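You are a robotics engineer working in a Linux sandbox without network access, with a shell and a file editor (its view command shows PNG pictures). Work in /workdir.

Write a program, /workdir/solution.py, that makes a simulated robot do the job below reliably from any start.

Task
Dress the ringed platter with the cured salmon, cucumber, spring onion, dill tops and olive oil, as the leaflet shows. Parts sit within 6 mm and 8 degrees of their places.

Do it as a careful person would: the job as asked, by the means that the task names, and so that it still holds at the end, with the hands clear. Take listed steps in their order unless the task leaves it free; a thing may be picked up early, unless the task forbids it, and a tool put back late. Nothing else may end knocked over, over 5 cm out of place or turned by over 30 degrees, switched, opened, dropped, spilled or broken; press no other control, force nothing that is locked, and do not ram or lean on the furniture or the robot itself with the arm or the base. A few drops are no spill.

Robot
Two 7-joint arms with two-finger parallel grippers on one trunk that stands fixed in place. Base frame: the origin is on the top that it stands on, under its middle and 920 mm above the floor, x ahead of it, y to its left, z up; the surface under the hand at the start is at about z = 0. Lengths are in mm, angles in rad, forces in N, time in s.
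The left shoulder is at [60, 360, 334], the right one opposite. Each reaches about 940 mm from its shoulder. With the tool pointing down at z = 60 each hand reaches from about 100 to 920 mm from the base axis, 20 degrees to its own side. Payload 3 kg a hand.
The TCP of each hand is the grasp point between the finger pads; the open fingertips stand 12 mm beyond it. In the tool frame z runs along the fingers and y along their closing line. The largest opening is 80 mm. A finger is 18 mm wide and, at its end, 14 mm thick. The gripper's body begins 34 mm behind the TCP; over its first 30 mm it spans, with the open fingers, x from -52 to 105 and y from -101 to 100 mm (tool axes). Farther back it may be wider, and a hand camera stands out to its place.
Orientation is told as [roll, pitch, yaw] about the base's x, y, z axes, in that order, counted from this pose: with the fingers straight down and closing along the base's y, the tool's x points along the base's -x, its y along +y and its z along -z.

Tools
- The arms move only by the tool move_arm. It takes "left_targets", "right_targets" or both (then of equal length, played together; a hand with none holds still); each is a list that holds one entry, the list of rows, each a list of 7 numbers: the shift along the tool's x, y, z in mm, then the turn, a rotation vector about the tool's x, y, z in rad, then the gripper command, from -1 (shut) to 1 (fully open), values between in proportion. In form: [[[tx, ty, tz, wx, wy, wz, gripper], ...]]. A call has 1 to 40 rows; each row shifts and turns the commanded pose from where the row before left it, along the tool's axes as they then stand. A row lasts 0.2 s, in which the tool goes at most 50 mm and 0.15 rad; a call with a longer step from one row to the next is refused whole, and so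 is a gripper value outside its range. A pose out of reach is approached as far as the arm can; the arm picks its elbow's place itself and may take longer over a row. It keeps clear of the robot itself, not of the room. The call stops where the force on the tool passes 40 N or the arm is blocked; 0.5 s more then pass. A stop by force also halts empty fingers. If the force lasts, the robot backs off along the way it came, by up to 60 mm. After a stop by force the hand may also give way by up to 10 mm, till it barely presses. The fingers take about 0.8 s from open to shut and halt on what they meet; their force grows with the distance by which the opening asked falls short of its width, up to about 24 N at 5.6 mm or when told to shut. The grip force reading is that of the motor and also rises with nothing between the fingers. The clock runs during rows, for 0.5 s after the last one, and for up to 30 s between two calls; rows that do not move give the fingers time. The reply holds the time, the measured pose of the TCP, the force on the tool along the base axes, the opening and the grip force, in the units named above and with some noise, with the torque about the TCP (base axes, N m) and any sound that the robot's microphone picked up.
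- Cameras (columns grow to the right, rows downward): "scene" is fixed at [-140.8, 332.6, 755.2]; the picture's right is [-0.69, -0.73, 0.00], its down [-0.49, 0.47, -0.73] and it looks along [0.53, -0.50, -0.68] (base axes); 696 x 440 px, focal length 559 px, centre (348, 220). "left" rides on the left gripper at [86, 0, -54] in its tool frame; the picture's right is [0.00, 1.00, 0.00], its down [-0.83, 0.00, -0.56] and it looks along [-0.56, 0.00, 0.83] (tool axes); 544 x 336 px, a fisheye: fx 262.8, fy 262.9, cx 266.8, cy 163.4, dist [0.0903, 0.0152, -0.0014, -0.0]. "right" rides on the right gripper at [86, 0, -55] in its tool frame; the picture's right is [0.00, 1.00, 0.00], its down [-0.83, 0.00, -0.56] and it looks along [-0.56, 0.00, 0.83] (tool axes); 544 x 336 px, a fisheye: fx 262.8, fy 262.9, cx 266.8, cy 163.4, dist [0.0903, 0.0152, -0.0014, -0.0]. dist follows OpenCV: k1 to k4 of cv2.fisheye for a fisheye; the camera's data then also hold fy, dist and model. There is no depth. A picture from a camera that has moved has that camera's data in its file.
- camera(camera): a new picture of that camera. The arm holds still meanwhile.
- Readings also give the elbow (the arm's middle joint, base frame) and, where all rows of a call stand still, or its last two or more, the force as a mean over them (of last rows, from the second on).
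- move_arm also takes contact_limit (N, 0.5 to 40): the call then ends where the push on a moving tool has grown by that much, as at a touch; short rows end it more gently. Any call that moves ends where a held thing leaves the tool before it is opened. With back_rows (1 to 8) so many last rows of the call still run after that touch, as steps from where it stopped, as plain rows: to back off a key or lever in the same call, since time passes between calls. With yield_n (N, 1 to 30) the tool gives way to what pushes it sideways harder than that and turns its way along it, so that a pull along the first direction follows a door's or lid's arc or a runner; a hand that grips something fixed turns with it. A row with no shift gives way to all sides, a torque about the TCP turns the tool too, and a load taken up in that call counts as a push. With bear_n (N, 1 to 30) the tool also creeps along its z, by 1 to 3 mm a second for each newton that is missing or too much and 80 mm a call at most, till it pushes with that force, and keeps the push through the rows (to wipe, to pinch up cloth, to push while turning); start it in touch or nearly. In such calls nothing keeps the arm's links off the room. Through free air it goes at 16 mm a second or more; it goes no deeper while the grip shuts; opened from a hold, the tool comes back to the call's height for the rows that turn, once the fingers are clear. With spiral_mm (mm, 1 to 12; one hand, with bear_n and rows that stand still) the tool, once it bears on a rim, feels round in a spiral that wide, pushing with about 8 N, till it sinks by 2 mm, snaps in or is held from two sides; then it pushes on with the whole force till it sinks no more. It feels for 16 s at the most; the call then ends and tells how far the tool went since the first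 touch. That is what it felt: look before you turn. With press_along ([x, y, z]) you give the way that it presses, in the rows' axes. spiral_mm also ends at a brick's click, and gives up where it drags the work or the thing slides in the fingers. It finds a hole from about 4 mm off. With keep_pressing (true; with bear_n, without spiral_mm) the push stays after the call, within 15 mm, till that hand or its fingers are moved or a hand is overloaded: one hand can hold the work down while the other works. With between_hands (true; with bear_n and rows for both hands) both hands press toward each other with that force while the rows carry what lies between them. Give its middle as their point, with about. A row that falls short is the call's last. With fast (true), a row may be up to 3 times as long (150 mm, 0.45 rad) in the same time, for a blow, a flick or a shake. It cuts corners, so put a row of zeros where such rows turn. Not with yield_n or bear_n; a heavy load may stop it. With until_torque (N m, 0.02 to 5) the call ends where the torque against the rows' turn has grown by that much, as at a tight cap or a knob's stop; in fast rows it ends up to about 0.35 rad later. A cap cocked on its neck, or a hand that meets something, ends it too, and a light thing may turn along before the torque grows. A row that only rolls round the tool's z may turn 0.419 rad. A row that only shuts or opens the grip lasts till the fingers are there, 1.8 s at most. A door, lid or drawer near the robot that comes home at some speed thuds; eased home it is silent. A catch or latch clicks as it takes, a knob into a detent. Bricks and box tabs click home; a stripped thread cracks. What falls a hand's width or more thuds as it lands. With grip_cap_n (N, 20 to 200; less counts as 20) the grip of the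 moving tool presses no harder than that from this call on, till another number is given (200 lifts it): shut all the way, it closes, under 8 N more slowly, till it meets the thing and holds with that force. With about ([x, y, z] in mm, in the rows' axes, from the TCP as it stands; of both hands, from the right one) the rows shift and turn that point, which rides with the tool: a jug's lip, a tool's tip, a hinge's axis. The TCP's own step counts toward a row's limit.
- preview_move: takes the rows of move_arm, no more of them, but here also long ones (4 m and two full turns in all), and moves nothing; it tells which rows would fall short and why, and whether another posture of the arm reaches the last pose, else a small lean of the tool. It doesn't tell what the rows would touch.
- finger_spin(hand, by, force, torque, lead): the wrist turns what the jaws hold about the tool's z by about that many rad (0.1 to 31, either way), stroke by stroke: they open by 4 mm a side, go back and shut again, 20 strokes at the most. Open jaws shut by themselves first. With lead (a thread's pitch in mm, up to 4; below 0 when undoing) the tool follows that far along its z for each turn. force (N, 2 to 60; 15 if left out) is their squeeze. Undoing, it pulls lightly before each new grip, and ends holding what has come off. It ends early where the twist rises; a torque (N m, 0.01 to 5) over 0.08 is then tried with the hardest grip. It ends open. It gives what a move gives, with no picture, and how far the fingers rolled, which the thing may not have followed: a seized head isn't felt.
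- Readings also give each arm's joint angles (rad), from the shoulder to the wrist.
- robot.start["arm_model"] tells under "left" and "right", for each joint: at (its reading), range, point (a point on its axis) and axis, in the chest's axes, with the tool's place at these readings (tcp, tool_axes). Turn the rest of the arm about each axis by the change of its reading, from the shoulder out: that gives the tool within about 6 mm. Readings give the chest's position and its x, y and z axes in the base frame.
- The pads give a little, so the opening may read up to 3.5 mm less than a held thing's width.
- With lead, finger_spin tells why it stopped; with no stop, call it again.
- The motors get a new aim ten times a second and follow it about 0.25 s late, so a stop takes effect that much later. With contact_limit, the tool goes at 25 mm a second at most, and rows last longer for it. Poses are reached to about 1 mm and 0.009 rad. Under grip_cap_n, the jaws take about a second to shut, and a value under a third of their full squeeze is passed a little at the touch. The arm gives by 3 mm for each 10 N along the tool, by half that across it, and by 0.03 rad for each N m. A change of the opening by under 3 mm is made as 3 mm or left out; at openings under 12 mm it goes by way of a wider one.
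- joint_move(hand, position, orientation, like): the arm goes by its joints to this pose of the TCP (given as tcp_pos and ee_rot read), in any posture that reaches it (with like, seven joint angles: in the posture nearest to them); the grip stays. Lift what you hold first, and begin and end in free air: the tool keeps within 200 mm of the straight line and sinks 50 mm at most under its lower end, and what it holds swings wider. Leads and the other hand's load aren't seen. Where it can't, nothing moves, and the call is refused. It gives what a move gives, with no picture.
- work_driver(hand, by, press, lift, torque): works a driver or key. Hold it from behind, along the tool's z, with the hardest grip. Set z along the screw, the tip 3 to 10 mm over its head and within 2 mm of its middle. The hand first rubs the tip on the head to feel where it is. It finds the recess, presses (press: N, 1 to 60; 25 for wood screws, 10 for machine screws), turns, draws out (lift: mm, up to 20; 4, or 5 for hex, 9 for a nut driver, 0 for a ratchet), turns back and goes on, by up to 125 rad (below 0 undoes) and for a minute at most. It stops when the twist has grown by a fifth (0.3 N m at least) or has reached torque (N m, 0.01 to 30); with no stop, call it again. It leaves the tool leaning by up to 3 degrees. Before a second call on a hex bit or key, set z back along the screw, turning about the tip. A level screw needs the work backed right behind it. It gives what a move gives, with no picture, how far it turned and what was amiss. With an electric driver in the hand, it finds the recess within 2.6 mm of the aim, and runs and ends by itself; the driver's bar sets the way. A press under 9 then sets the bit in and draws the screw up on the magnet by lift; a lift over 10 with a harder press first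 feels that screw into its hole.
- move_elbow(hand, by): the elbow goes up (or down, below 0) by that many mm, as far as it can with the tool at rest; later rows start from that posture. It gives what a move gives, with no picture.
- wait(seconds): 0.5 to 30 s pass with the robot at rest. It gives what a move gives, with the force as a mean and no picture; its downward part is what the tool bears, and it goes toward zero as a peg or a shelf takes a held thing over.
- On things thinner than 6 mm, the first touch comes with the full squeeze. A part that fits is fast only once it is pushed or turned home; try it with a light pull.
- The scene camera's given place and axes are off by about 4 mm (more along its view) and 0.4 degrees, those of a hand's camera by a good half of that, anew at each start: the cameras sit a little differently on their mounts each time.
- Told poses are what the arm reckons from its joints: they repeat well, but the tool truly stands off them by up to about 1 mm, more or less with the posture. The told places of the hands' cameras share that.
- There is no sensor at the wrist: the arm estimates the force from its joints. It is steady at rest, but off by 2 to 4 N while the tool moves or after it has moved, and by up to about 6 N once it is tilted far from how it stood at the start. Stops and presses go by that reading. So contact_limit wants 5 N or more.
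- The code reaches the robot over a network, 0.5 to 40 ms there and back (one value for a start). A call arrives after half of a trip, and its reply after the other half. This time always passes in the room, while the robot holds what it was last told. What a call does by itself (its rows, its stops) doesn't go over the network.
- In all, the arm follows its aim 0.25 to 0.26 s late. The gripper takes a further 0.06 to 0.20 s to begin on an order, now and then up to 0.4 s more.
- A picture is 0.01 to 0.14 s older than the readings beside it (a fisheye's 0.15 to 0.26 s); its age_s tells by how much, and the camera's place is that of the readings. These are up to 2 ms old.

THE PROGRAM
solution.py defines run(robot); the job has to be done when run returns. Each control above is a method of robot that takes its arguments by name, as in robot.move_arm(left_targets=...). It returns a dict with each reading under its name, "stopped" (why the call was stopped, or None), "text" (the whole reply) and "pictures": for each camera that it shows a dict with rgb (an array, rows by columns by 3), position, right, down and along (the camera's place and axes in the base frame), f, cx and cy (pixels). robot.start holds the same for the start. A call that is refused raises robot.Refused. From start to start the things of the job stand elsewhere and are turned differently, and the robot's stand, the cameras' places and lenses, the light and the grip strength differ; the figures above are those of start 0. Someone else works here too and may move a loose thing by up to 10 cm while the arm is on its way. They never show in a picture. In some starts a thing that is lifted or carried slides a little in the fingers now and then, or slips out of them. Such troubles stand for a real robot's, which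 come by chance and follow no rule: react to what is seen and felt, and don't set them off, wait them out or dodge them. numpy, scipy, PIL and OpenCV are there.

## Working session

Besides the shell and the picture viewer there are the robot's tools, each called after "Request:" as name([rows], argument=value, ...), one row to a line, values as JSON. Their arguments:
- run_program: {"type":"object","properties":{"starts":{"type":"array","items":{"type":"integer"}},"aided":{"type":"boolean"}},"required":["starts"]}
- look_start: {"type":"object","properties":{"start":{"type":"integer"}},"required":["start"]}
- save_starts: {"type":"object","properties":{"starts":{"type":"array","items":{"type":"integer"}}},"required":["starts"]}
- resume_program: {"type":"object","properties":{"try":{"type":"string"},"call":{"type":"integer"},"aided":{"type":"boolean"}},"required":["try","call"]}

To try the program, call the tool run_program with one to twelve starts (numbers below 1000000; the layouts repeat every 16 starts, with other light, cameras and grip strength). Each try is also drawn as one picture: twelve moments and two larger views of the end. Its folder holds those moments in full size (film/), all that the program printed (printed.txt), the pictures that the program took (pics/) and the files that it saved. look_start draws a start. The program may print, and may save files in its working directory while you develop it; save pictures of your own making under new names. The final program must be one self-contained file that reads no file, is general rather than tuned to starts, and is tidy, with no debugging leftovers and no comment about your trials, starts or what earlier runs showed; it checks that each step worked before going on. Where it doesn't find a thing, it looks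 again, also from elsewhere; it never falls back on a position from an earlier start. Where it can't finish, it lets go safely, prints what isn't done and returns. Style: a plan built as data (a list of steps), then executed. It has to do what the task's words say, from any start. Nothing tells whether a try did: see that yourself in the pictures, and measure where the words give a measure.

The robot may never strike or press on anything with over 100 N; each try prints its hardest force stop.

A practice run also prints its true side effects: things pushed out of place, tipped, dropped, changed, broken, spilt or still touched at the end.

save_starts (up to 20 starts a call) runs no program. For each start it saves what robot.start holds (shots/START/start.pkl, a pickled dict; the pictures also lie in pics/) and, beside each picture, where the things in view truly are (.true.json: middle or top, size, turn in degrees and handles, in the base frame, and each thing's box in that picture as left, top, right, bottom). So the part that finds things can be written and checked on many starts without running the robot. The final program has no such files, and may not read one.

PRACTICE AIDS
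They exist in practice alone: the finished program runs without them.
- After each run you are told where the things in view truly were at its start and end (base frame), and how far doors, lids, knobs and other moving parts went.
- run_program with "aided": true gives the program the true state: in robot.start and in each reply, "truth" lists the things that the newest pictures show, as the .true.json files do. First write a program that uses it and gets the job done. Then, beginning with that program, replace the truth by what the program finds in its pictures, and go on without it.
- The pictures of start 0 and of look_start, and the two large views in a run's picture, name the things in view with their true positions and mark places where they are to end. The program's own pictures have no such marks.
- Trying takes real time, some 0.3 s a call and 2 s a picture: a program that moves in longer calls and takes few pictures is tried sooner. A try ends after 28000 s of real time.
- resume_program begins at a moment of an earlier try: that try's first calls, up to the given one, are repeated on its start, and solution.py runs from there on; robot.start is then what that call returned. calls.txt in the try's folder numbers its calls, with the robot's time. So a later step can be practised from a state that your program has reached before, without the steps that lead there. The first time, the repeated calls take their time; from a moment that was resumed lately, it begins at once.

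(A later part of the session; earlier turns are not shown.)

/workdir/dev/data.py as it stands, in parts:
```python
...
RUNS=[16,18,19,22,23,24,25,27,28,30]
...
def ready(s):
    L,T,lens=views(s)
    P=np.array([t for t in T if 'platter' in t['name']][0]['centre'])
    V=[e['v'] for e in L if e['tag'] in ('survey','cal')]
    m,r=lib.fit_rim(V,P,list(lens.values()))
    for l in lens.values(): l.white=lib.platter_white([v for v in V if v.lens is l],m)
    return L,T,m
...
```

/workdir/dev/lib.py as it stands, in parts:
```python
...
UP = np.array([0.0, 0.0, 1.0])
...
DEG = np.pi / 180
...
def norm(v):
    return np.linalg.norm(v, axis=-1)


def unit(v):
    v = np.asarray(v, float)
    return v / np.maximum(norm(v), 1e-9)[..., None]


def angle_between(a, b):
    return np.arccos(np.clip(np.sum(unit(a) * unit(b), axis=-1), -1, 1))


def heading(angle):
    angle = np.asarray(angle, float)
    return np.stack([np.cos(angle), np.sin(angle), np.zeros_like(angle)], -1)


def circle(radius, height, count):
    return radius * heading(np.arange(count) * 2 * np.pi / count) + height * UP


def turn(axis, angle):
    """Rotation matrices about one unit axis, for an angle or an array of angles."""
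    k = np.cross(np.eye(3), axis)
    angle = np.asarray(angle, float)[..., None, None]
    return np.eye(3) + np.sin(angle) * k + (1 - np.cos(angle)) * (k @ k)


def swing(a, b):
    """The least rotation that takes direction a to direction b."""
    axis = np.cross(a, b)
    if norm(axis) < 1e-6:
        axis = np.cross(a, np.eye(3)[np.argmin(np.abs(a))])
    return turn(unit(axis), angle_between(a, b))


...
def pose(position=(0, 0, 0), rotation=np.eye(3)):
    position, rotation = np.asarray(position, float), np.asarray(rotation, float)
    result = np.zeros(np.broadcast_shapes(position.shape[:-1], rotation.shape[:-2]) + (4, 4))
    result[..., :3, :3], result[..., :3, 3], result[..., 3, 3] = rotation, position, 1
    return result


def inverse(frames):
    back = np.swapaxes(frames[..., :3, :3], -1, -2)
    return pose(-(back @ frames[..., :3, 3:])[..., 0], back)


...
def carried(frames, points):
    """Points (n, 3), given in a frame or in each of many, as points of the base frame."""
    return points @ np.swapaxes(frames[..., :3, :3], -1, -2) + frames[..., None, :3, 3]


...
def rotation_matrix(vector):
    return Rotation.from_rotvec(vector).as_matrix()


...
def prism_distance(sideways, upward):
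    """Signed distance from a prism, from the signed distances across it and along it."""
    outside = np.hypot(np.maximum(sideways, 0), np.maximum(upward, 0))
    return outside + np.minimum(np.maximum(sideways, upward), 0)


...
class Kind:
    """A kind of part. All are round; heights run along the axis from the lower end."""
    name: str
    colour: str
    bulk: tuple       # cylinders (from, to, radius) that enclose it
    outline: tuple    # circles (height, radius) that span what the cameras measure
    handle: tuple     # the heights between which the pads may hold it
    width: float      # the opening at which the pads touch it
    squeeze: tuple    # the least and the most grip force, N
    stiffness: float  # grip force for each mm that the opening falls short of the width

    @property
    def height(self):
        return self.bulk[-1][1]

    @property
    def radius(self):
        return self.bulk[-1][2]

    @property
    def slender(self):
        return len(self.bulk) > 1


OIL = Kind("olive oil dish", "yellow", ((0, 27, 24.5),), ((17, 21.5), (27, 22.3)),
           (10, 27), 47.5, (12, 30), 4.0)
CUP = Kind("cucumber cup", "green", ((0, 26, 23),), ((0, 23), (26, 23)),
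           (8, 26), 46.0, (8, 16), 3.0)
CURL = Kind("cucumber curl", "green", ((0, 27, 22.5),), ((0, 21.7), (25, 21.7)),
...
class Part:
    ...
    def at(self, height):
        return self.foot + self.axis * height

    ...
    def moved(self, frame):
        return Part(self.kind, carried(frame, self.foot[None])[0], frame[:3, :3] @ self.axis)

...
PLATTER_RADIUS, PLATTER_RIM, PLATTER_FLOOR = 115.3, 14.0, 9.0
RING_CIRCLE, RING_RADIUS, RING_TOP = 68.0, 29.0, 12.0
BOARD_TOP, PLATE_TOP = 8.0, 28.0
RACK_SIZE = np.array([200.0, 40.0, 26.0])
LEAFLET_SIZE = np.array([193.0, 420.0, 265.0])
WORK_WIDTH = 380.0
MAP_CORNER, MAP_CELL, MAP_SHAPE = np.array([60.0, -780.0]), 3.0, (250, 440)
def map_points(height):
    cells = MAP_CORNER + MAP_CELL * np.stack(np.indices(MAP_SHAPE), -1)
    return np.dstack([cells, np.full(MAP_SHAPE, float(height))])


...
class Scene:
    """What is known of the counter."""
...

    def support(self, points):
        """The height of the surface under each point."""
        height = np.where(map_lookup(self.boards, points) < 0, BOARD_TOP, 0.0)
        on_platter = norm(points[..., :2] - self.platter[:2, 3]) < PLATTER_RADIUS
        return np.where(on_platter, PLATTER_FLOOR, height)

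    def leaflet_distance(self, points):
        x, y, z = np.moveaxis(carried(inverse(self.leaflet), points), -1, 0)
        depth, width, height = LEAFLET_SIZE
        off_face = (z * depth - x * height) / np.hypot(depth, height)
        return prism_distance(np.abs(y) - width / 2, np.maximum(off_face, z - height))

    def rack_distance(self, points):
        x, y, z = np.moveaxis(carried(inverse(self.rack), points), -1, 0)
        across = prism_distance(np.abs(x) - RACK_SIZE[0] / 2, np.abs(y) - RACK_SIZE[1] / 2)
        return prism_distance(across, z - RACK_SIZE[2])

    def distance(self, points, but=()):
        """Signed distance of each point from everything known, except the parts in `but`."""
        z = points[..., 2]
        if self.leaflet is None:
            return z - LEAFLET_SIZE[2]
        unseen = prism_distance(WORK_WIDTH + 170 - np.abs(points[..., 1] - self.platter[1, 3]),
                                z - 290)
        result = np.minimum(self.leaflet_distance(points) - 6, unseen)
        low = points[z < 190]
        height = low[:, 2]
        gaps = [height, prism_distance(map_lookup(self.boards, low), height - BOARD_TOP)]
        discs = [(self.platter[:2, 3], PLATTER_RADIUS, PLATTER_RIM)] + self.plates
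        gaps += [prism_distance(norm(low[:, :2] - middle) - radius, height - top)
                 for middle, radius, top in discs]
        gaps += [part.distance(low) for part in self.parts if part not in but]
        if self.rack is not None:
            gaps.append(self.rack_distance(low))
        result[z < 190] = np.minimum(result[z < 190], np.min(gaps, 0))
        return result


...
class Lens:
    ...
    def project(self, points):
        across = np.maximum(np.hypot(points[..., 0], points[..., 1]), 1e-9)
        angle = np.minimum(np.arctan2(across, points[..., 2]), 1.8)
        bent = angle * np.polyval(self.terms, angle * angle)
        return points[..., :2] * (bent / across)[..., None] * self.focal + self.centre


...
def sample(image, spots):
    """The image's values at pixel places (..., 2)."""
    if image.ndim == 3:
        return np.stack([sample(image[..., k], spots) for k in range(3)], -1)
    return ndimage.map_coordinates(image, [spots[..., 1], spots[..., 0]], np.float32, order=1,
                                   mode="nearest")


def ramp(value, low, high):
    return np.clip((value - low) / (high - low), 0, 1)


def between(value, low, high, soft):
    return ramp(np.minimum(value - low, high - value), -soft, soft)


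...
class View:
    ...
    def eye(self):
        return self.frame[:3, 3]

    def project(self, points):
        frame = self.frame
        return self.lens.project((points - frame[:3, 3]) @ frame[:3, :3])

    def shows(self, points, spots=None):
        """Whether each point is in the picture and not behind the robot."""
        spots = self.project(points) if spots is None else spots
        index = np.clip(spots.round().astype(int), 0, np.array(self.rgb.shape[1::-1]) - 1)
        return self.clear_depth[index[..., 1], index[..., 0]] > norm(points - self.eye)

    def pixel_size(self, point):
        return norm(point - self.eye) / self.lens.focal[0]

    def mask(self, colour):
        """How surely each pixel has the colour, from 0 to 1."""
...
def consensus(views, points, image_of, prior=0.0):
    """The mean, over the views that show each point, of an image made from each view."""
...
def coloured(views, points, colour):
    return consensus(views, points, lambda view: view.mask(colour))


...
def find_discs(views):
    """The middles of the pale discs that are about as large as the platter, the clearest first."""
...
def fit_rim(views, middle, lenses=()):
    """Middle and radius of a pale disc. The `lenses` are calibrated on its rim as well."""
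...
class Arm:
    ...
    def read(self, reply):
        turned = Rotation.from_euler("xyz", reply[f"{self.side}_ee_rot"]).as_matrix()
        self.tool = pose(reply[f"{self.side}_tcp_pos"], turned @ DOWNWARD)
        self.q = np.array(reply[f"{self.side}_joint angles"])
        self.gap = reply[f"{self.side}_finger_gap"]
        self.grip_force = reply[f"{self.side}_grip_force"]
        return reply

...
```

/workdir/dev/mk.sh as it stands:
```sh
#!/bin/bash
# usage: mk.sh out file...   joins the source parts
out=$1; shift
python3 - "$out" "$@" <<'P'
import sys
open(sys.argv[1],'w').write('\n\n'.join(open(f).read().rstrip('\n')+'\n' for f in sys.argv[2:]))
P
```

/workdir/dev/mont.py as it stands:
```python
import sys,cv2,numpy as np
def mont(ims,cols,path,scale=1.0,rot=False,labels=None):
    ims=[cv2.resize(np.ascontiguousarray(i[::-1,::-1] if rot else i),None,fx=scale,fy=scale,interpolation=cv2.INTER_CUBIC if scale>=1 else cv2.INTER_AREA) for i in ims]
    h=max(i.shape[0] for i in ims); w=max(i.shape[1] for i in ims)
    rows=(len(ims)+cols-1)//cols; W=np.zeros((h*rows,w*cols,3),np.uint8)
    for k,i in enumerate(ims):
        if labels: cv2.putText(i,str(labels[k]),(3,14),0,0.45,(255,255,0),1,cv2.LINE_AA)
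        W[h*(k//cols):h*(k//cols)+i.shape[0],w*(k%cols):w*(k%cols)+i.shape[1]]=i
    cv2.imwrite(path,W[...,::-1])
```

View /workdir/v/a.png

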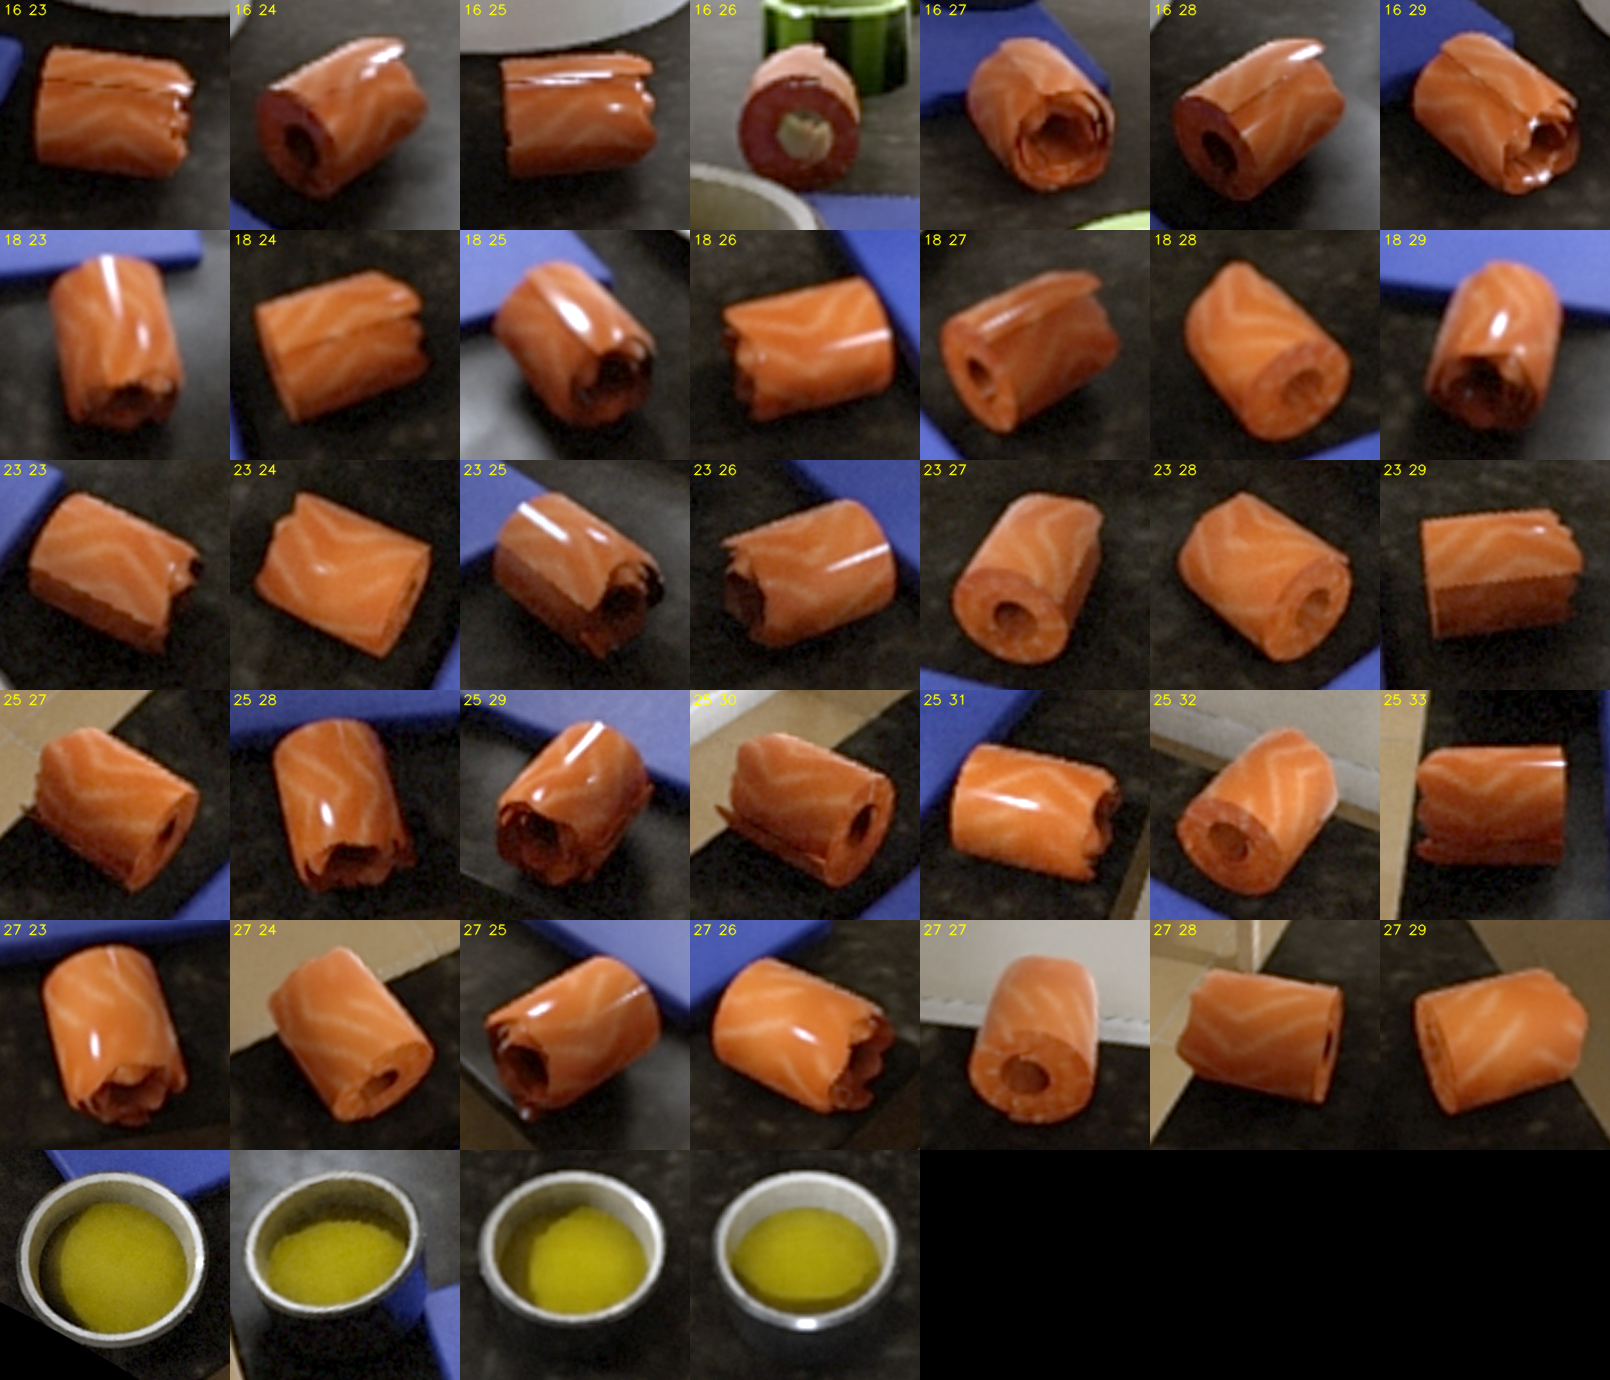

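```bash
cd /workdir/dev && cat > src/52_fit.py <<'E'
# ---------------------------------------------------------------- measuring a part

# How far a guess may be off: sideways, in height, in tilt; and how far to search for edges.
Doubt = namedtuple("Doubt", "sideways height tilt reaches")
ROUGH = Doubt(12.0, 6.0, 20 * DEG, (9, 6, 4, 2.5, 2))
CLOSE = Doubt(4.0, 4.0, 12 * DEG, (5, 3, 2))
LEVEL = Doubt(8.0, 0.02, 0.02 * DEG, (5, 3, 2))
Edges = namedtuple("Edges", "points spots normals weights")


def silhouette(part, view):
    """Points of the part's frame that outline its colour in the view, and their pixel normals."""
    points = np.vstack([circle(radius, height, 40) for height, radius in part.kind.outline])
    spots = view.project(carried(part.frame, points)).astype(np.float32)
    if part.kind is OIL:
        seen = [cv2.pointPolygonTest(spots[40:] if k < 40 else spots[:40], spot.tolist(), False) > 0
                for k, spot in enumerate(spots)]
        if sum(seen) < 8:
            return np.zeros((0, 3)), np.zeros((0, 2))
        points, spots = points[seen], spots[seen]
    hull = cv2.convexHull(spots, returnPoints=False)[:, 0]
    hull = np.r_[hull, hull[0]]
    way = np.r_[0, np.cumsum(norm(np.diff(spots[hull], axis=0)))]
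    marks = np.linspace(0, way[-1], 72, endpoint=False)
    piece = np.searchsorted(way, marks, "right") - 1
    normals = unit(spots[hull[piece + 1]] - spots[hull[piece]])[:, ::-1] * [1, -1]
    points = np.stack([np.interp(marks, way, column) for column in points[hull].T], -1)
    real = points[:, 2] < (part.kind.outline[-1][0] - 0.1 if part.kind.slender else np.inf)
    return points[real], normals[real]


def colour_edges(part, view, reach):
    """Where the part's colour ends, searched across its expected outline."""
    points, normals = silhouette(part, view)
    spots = view.project(carried(part.frame, points))
    size = view.pixel_size(part.middle)
    steps = np.arange(-int(2 * reach / size) - 8, int(2 * reach / size) + 9) / 2
    lines = spots[:, None] + steps[:, None] * normals[:, None]
    kernel = np.r_[np.ones(6), 0, -np.ones(6)] / 6
    fall = ndimage.correlate1d(sample(view.mask(part.kind.colour), lines), kernel, mode="nearest")
    best = (fall * (1 - 0.5 * (steps / steps[-1]) ** 2)).argmax(1)
    change = norm(ndimage.gaussian_filter1d(sample(view.rgb, lines), 1.2, axis=1, order=1))
    change = change ** 4 * np.exp(-((steps - steps[best, None] + 0.7) / 1.5) ** 2) + 1e-12
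    spots = spots + ((change * steps).sum(1) / change.sum(1))[:, None] * normals
    return Edges(points, spots, normals, ramp(fall[np.arange(len(best)), best], 0.25, 0.6))


def rim_band(part, view, reach):
    """Where the bright rim on top of a cup or dish is seen."""
    height, radius, width = part.kind.rim
    outward = circle(1.0, 0, 48)
    steps = np.arange(-reach - width, reach + width + 0.01, 0.25)
    lines = view.project(carried(part.frame, outward[:, None] * (radius + steps)[:, None]
                                 + height * UP))
    level = np.sqrt(sample(view.rgb, lines) @ ([0.0, 0.4, 0.6] / view.lens.white))
    rise = ndimage.gaussian_filter1d(level, 2.0, order=1, mode="nearest")
    half = round(2 * width)
    band = np.sqrt(np.maximum(rise[:, :-2 * half], 0) * np.maximum(-rise[:, 2 * half:], 0))
    band *= 1 - 0.5 * (steps[half:-half] / steps[half]) ** 2
    spots = lines[np.arange(len(lines)), half + band.argmax(1)]
    ring = lines[:, len(steps) // 2]
    along = unit(np.roll(ring, 1, 0) - np.roll(ring, -1, 0))
    return Edges(radius * outward + height * UP, spots, along[:, ::-1] * [1, -1],
                 ramp(band.max(1), 0.004, 0.015))


def seen_edges(part, view, scene, reach, but):
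    """All edges of the part that nothing hides in the view."""
    found = [colour_edges(part, view, reach)]
    if part.kind.rim and angle_between(view.eye - part.at(part.kind.height), part.axis) < 62 * DEG:
        found.append(rim_band(part, view, reach))
    edges = Edges(*(np.concatenate(column) for column in zip(*found)))
    points = carried(part.frame, edges.points)
    clear = view.shows(points) & view.shows(points, edges.spots)
    clear &= ~scene.hides(points, view.eye, but)
    return Edges(*(column[clear] for column in edges))


def fit(guess, views, scene, doubt, but=()):
    """The part as the views show it, and the share of its edges that bear this out."""
    scales = np.array([doubt.sideways, doubt.sideways, doubt.height, doubt.tilt, doubt.tilt])
    across = guess.frame[:3, :2]

    def changed(values):
        change = values * scales
        spin = rotation_matrix(across @ change[3:])
        return pose(guess.middle + change[:3], spin) @ pose(-guess.middle)

    def misses(values, seen):
        frame = changed(values)
        return np.concatenate([((view.project(carried(frame, edges.points)) - edges.spots)
                                * edges.normals).sum(-1) / blur for view, edges, blur in seen])

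    values = np.zeros(5)
    for reach in doubt.reaches:
        part, seen = guess.moved(changed(values)), []
        back = inverse(changed(values)) @ part.frame
        for view in views:
            edges = seen_edges(part, view, scene, reach, but)
            blur = np.hypot(0.7, 0.6 / view.pixel_size(part.middle))
            seen.append((view, edges._replace(points=carried(back, edges.points)), blur))
        if sum(len(edges.points) for _, edges, _ in seen) < 12:
            return guess, 0.0
        weights = np.concatenate([edges.weights for _, edges, _ in seen])
        for _ in range(4):
            miss = misses(values, seen)
            slopes = np.stack([misses(values + 0.01 * e, seen) - miss for e in np.eye(5)], 1) / 0.01
            trust = 0.2 * weights / (1 + (miss / (0.6 * reach)) ** 2)
            values = values - np.linalg.solve(slopes.T * trust @ slopes + np.eye(5),
                                              slopes.T * trust @ miss + values)
    agreement = weights * np.exp(-(misses(values, seen) / 2) ** 2)
    return guess.moved(changed(values)), agreement.mean()
E
python3 - <<'E'
s=open('/workdir/dev/src/30_scene.py').read()
s=s.replace('''short of the width

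''','''short of the width
    rim: tuple = ()   # height, radius and width of a bright band on its top

''')
s=s.replace("(12, 30), 4.0)","(12, 30), 4.0, (27, 23.2, 2.0))").replace("(8, 16), 3.0)","(8, 16), 3.0, (26, 20.0, 6.0))")
s=s.replace('''    def distance(self, points, but=()):''','''    def hides(self, points, eye, but=()):
        """Whether a part, the rack or the platter's rings stand between each point and the eye."""
        steps = np.array([0, 2, 5, 9, 14, 20, 27, 35, 44, 54, 65, 77])
        line = points[:, None] + unit(eye - points)[:, None] * steps[:, None]
        hidden = (self.support(points) == PLATTER_FLOOR) & (points[:, 2] < RING_TOP + 1)
        for part in self.parts:
            if part not in but:
                hidden |= (part.distance(line) < 1.5).any(1)
        if self.rack is not None:
            hidden |= (self.rack_distance(line) < 1).any(1)
        return hidden

    def distance(self, points, but=()):''')
open('/workdir/dev/src/30_scene.py','w').write(s)
E
cat >> src/50_counter.py <<'E'


def rectangles(mask, least_area):
    """The rectangle round each patch of a map: its frame, x along it, and its two sides."""
    labels, _ = ndimage.label(ndimage.binary_opening(mask, np.ones((3, 3))))
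    sizes = np.bincount(labels.ravel())[1:] * MAP_CELL ** 2
    for k in np.argsort(-sizes)[:(sizes > least_area).sum()]:
        cells = map_points(0)[labels == k + 1][:, :2].astype(np.float32)
        middle, (a, b), angle = cv2.minAreaRect(cells)
        yield (pose([*middle, 0], turn(UP, (angle + 90 * (a < b)) * DEG)),
               np.array([max(a, b), min(a, b)]) + MAP_CELL / 2)


def find_leaflet(views, platter):
    """The frame at the middle of the leaflet's lower edge, or None."""
    cells = map_points(3)
    pale = (coloured(views, cells, "pale") > 0.6) & (cells[..., 0] > platter[0] + 110)
    pale &= np.abs(cells[..., 1] - platter[1]) < 330
    pale = ndimage.binary_opening(pale, np.ones((5, 25)))
    columns = np.flatnonzero(pale.any(0))
    edge = cells[pale.argmax(0)[columns], columns]
    normals = heading(np.arange(-30, 30.1, 0.5) * DEG)
    depths = normals @ edge.T
    if len(edge) < 80:
        return None
    on_line = np.abs(depths - np.median(depths, 1)[:, None]) < 2.5
    best = np.argmax(ndimage.gaussian_filter1d(on_line.mean(1), 1.5))
    if on_line[best].sum() < 70:
        return None
    ends = edge[np.abs(depths[best] - np.median(depths[best])) < 9][[0, -1]]
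    return pose(ends.mean(0) * [1, 1, 0], swing(np.eye(3)[0], normals[best] + [0, 1e-5, 0]))


def find_rack(views, scene):
    """The frame of the wooden rack, or None."""
    cells = map_points(RACK_SIZE[2])
    wood = (coloured(views, cells, "wood") * scene.in_work_area(cells)).astype(np.float32)
    x, y = np.mgrid[-42:43, -42:43] * MAP_CELL
    best = (0.4, None)
    for bearing in np.arange(0, 180, 1.5) * DEG:
        along, across = x * np.cos(bearing) + y * np.sin(bearing), y * np.cos(bearing) - x * np.sin(bearing)
        off = prism_distance(np.abs(along) - RACK_SIZE[0] / 2, np.abs(across) - RACK_SIZE[1] / 2)
        inside, around = ramp(off, 1.5, -1.5), between(off, 0, 15, 1.5)
        score = cv2.filter2D(wood, -1, inside / inside.sum() - around / around.sum())
        if score.max() > best[0]:
            place = cells[np.unravel_index(score.argmax(), score.shape)] * [1, 1, 0]
            best = (score.max(), pose(place, turn(UP, bearing)))
    return best[1]


def map_surfaces(views, scene):
    """Enter the cutting boards and the bare counter in the scene."""
    cells = map_points(BOARD_TOP)
    free = scene.leaflet_distance(cells) > 12
    for middle, radius, _ in scene.discs():
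        free &= norm(cells[..., :2] - middle) > radius + 8
    scene.boards = np.full(MAP_SHAPE, 200.0)
    for colour in ("pale", "blue"):
        for frame, sides in rectangles(free & (coloured(views, cells, colour) > 0.65), 6000):
            if scene.in_work_area(frame[:3, 3]) or colour == "blue":
                off = np.abs(carried(inverse(frame), cells)[..., :2]) - sides / 2
                scene.boards = np.minimum(scene.boards, prism_distance(off[..., 0], off[..., 1]))
    dark = coloured(views, map_points(0), "dark") > 0.4
    scene.bare = MAP_CELL * ndimage.distance_transform_edt(dark & (scene.boards > 0))
E
python3 - <<'E'
s=open('/workdir/dev/src/30_scene.py').read()
s=s.replace('''    def support(self''','''    def discs(self):
        return [(self.platter[:2, 3], PLATTER_RADIUS, PLATTER_RIM)] + self.plates

    def in_work_area(self, points):
        return np.abs(points[..., 1] - self.platter[1, 3] - 40) < WORK_WIDTH

    def support(self''')
s=s.replace('''        discs = [(self.platter[:2, 3], PLATTER_RADIUS, PLATTER_RIM)] + self.plates
''','').replace("top in discs]","top in self.discs()]").replace("WORK_WIDTH = 380.0","WORK_WIDTH = 400.0").replace("WORK_WIDTH + 170","WORK_WIDTH + 150")
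open('/workdir/dev/src/30_scene.py','w').write(s)
E
./mk.sh lib.py src/*.py
cat >> data.py <<'E'
def scene_of(s):
    L,T,m=ready(s);sc=lib.Scene(platter=lib.pose(m))
    sv=[e['v'] for e in L if e['tag']=='survey'];V=[e['v'] for e in L if isinstance(e['tag'],str)]
    for d in lib.find_discs(sv):
        if lib.norm(d-m)>150:
            c,r=lib.fit_rim(sv,d);sc.plates.append((c[:2],r,lib.PLATE_TOP))
    sc.leaflet=lib.find_leaflet(sv,m)
    W=[e['v'] for e in L if e['tag'] in('survey','sweep')]
    sc.rack=lib.find_rack(W,sc);lib.map_surfaces(W,sc)
    return L,T,sc,V
E
cat > t6.py <<'E'
from data import *
from lib import *
from mont import mont
import time
ims=[]
for s in RUNS:
    t=time.time();L,T,sc,V=scene_of(s)
    on=np.array([t['centre'] for t in T if 'onion' in t['name']])
    print(s,sc.leaflet[:2,3]-sc.platter[:2,3],round(np.degrees(sc.leaflet[1,0]),1),sc.rack[:2,3]-on.mean(0)[:2],np.degrees(np.arctan2(sc.rack[1,0],sc.rack[0,0])),round(time.time()-t,1))
    W=[e['v'] for e in L if e['tag'] in('survey','sweep')]
    c=map_points(8);im=np.dstack([consensus(W,c,lambda v:v.rgb[...,k]) for k in range(3)]).astype(np.uint8)
    im[np.abs(sc.boards)<1.5]=(255,0,255);im[np.abs(sc.rack_distance(c))<1.5]=(255,255,0);im[np.abs(sc.leaflet_distance(map_points(0)))<1.3]=(0,255,255);im[np.abs(sc.bare-40)<1.5]=(0,160,0)
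    ims.append(im)
mont(ims,3,'../v/a.png',1.4,rot=True)
E
python3 t6.py
```

```text
16 [222.6724331  -5.0944001] 0.0 [-204. -535.] 0.0 2.5
18 [214.35247756 -20.38862021] 1.0 [-260. -554.] 0.0 2.3
19 [207.33246009  10.80138759] -2.0 [-435. -539.] 0.0 2.3
22 [215.56986842  -0.6438421 ] -1.5 [ 0. 16.] 91.5 2.2
23 [201.65681736 -47.94732679] -0.5 [-394.66666667 -537.66666667] 0.0 2.3
24 [219.54719652 -18.9090486 ] 0.5 [-380.33333333 -558.        ] 0.0 2.2
25 [225.08287321 -25.93155458] 0.5 [-111. -535.] 0.0 2.3
27 [225.34030942 -21.25700366] 0.0 [-255. -535.] 0.0 2.3
28 [220.05949693 -17.90321853] 0.5 [-347.33333333 -573.        ] 0.0 2.2
30 [224.69702603 -29.26621846] 0.0 [ 0. 15.] 88.5 2.3
```

View /workdir/v/a.png

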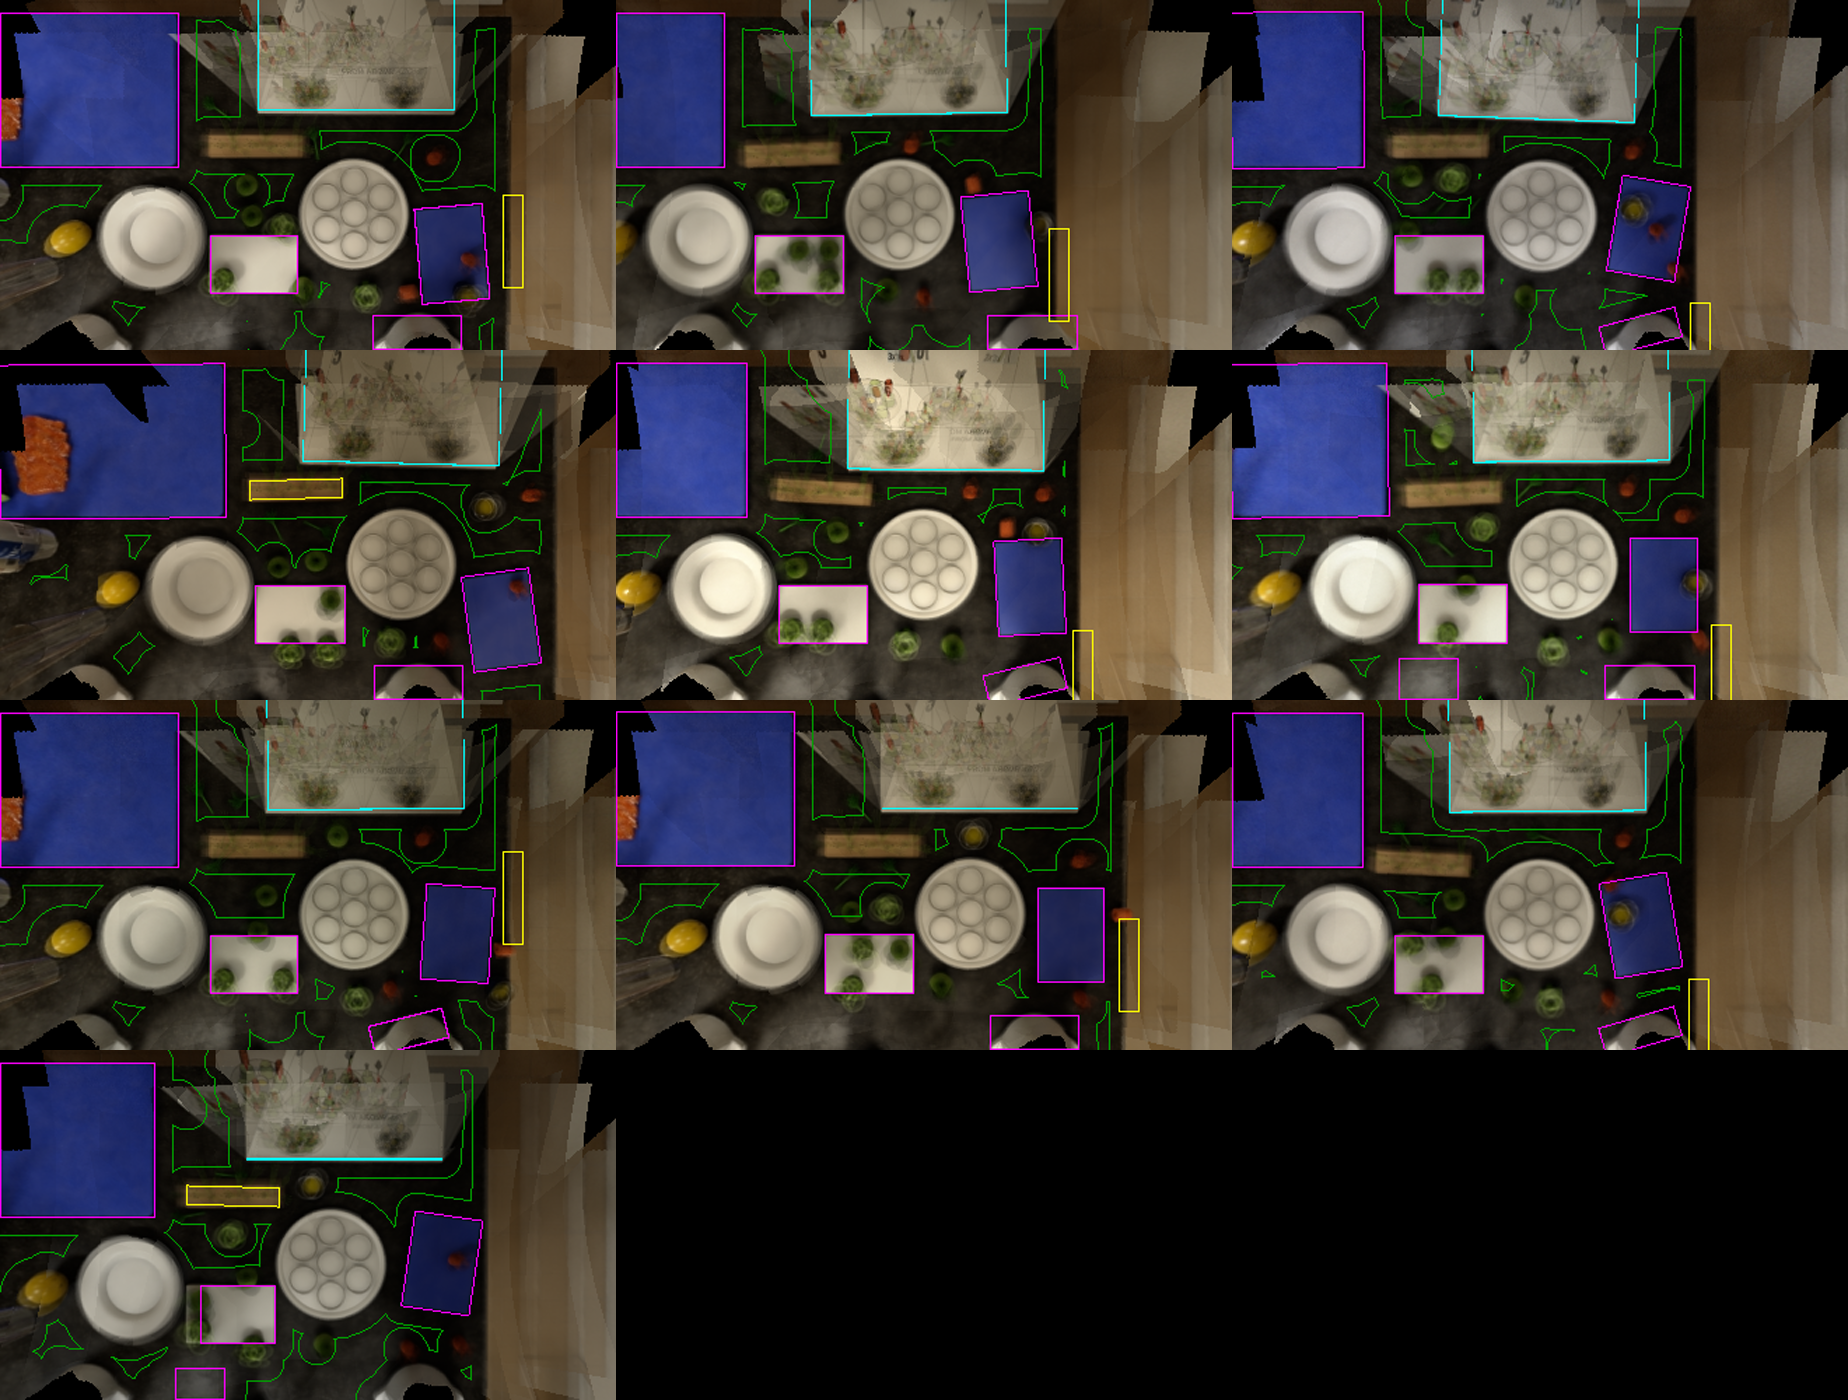

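```bash
cd /workdir/dev && cat > t7.py <<'E'
from data import *
from lib import *
from scipy.optimize import minimize
for s in (16,27):
    L,T,m=ready(s);c=np.array([495,-10,0.])
    V=[e['v'] for e in L if norm(e['v'].eye-c)<290 and e['v'].shows(c[None])[0]]
    M=[]
    for v in V:
        r,g,b=np.moveaxis(cv2.GaussianBlur(v.rgb.astype(np.float32),(0,0),.6)*100/v.lens.white,-1,0)
        M.append((2*(ramp(r/(g+.5),1.15,1.25)*ramp(r,10,18))-1)*(1-v.mask('green'))*(v.clear_depth>4000))
    def f(p):
        P=np.array([(p[0]+a*p[3]/2,p[1]+b*p[2]/2,z) for a in(-1,1) for b in np.linspace(-1,1,9) for z in (0,p[4])]).reshape(2,9,2,3);t=0
        for v,mm in zip(V,M):
            im=np.zeros(mm.shape,np.uint8)
            for k in range(8): cv2.fillConvexPoly(im,cv2.convexHull((v.project(P[:,k:k+2].reshape(-1,3))*16).astype(np.int32)),255,cv2.LINE_8,4)
            t+=(im*mm).sum()/255
        return -t
    x=np.array([495,-10,205,42,26.]);print(len(V),minimize(f,x,method='Nelder-Mead',options=dict(initial_simplex=np.vstack([x,x+np.eye(5)*4]),maxfev=300)).x.round(1))
E
python3 t7.py
```

```text
13 [495.5  -9.9 200.2  43.1  20.3]
15 [496.9  -9.9 199.   42.6  21.8]
```

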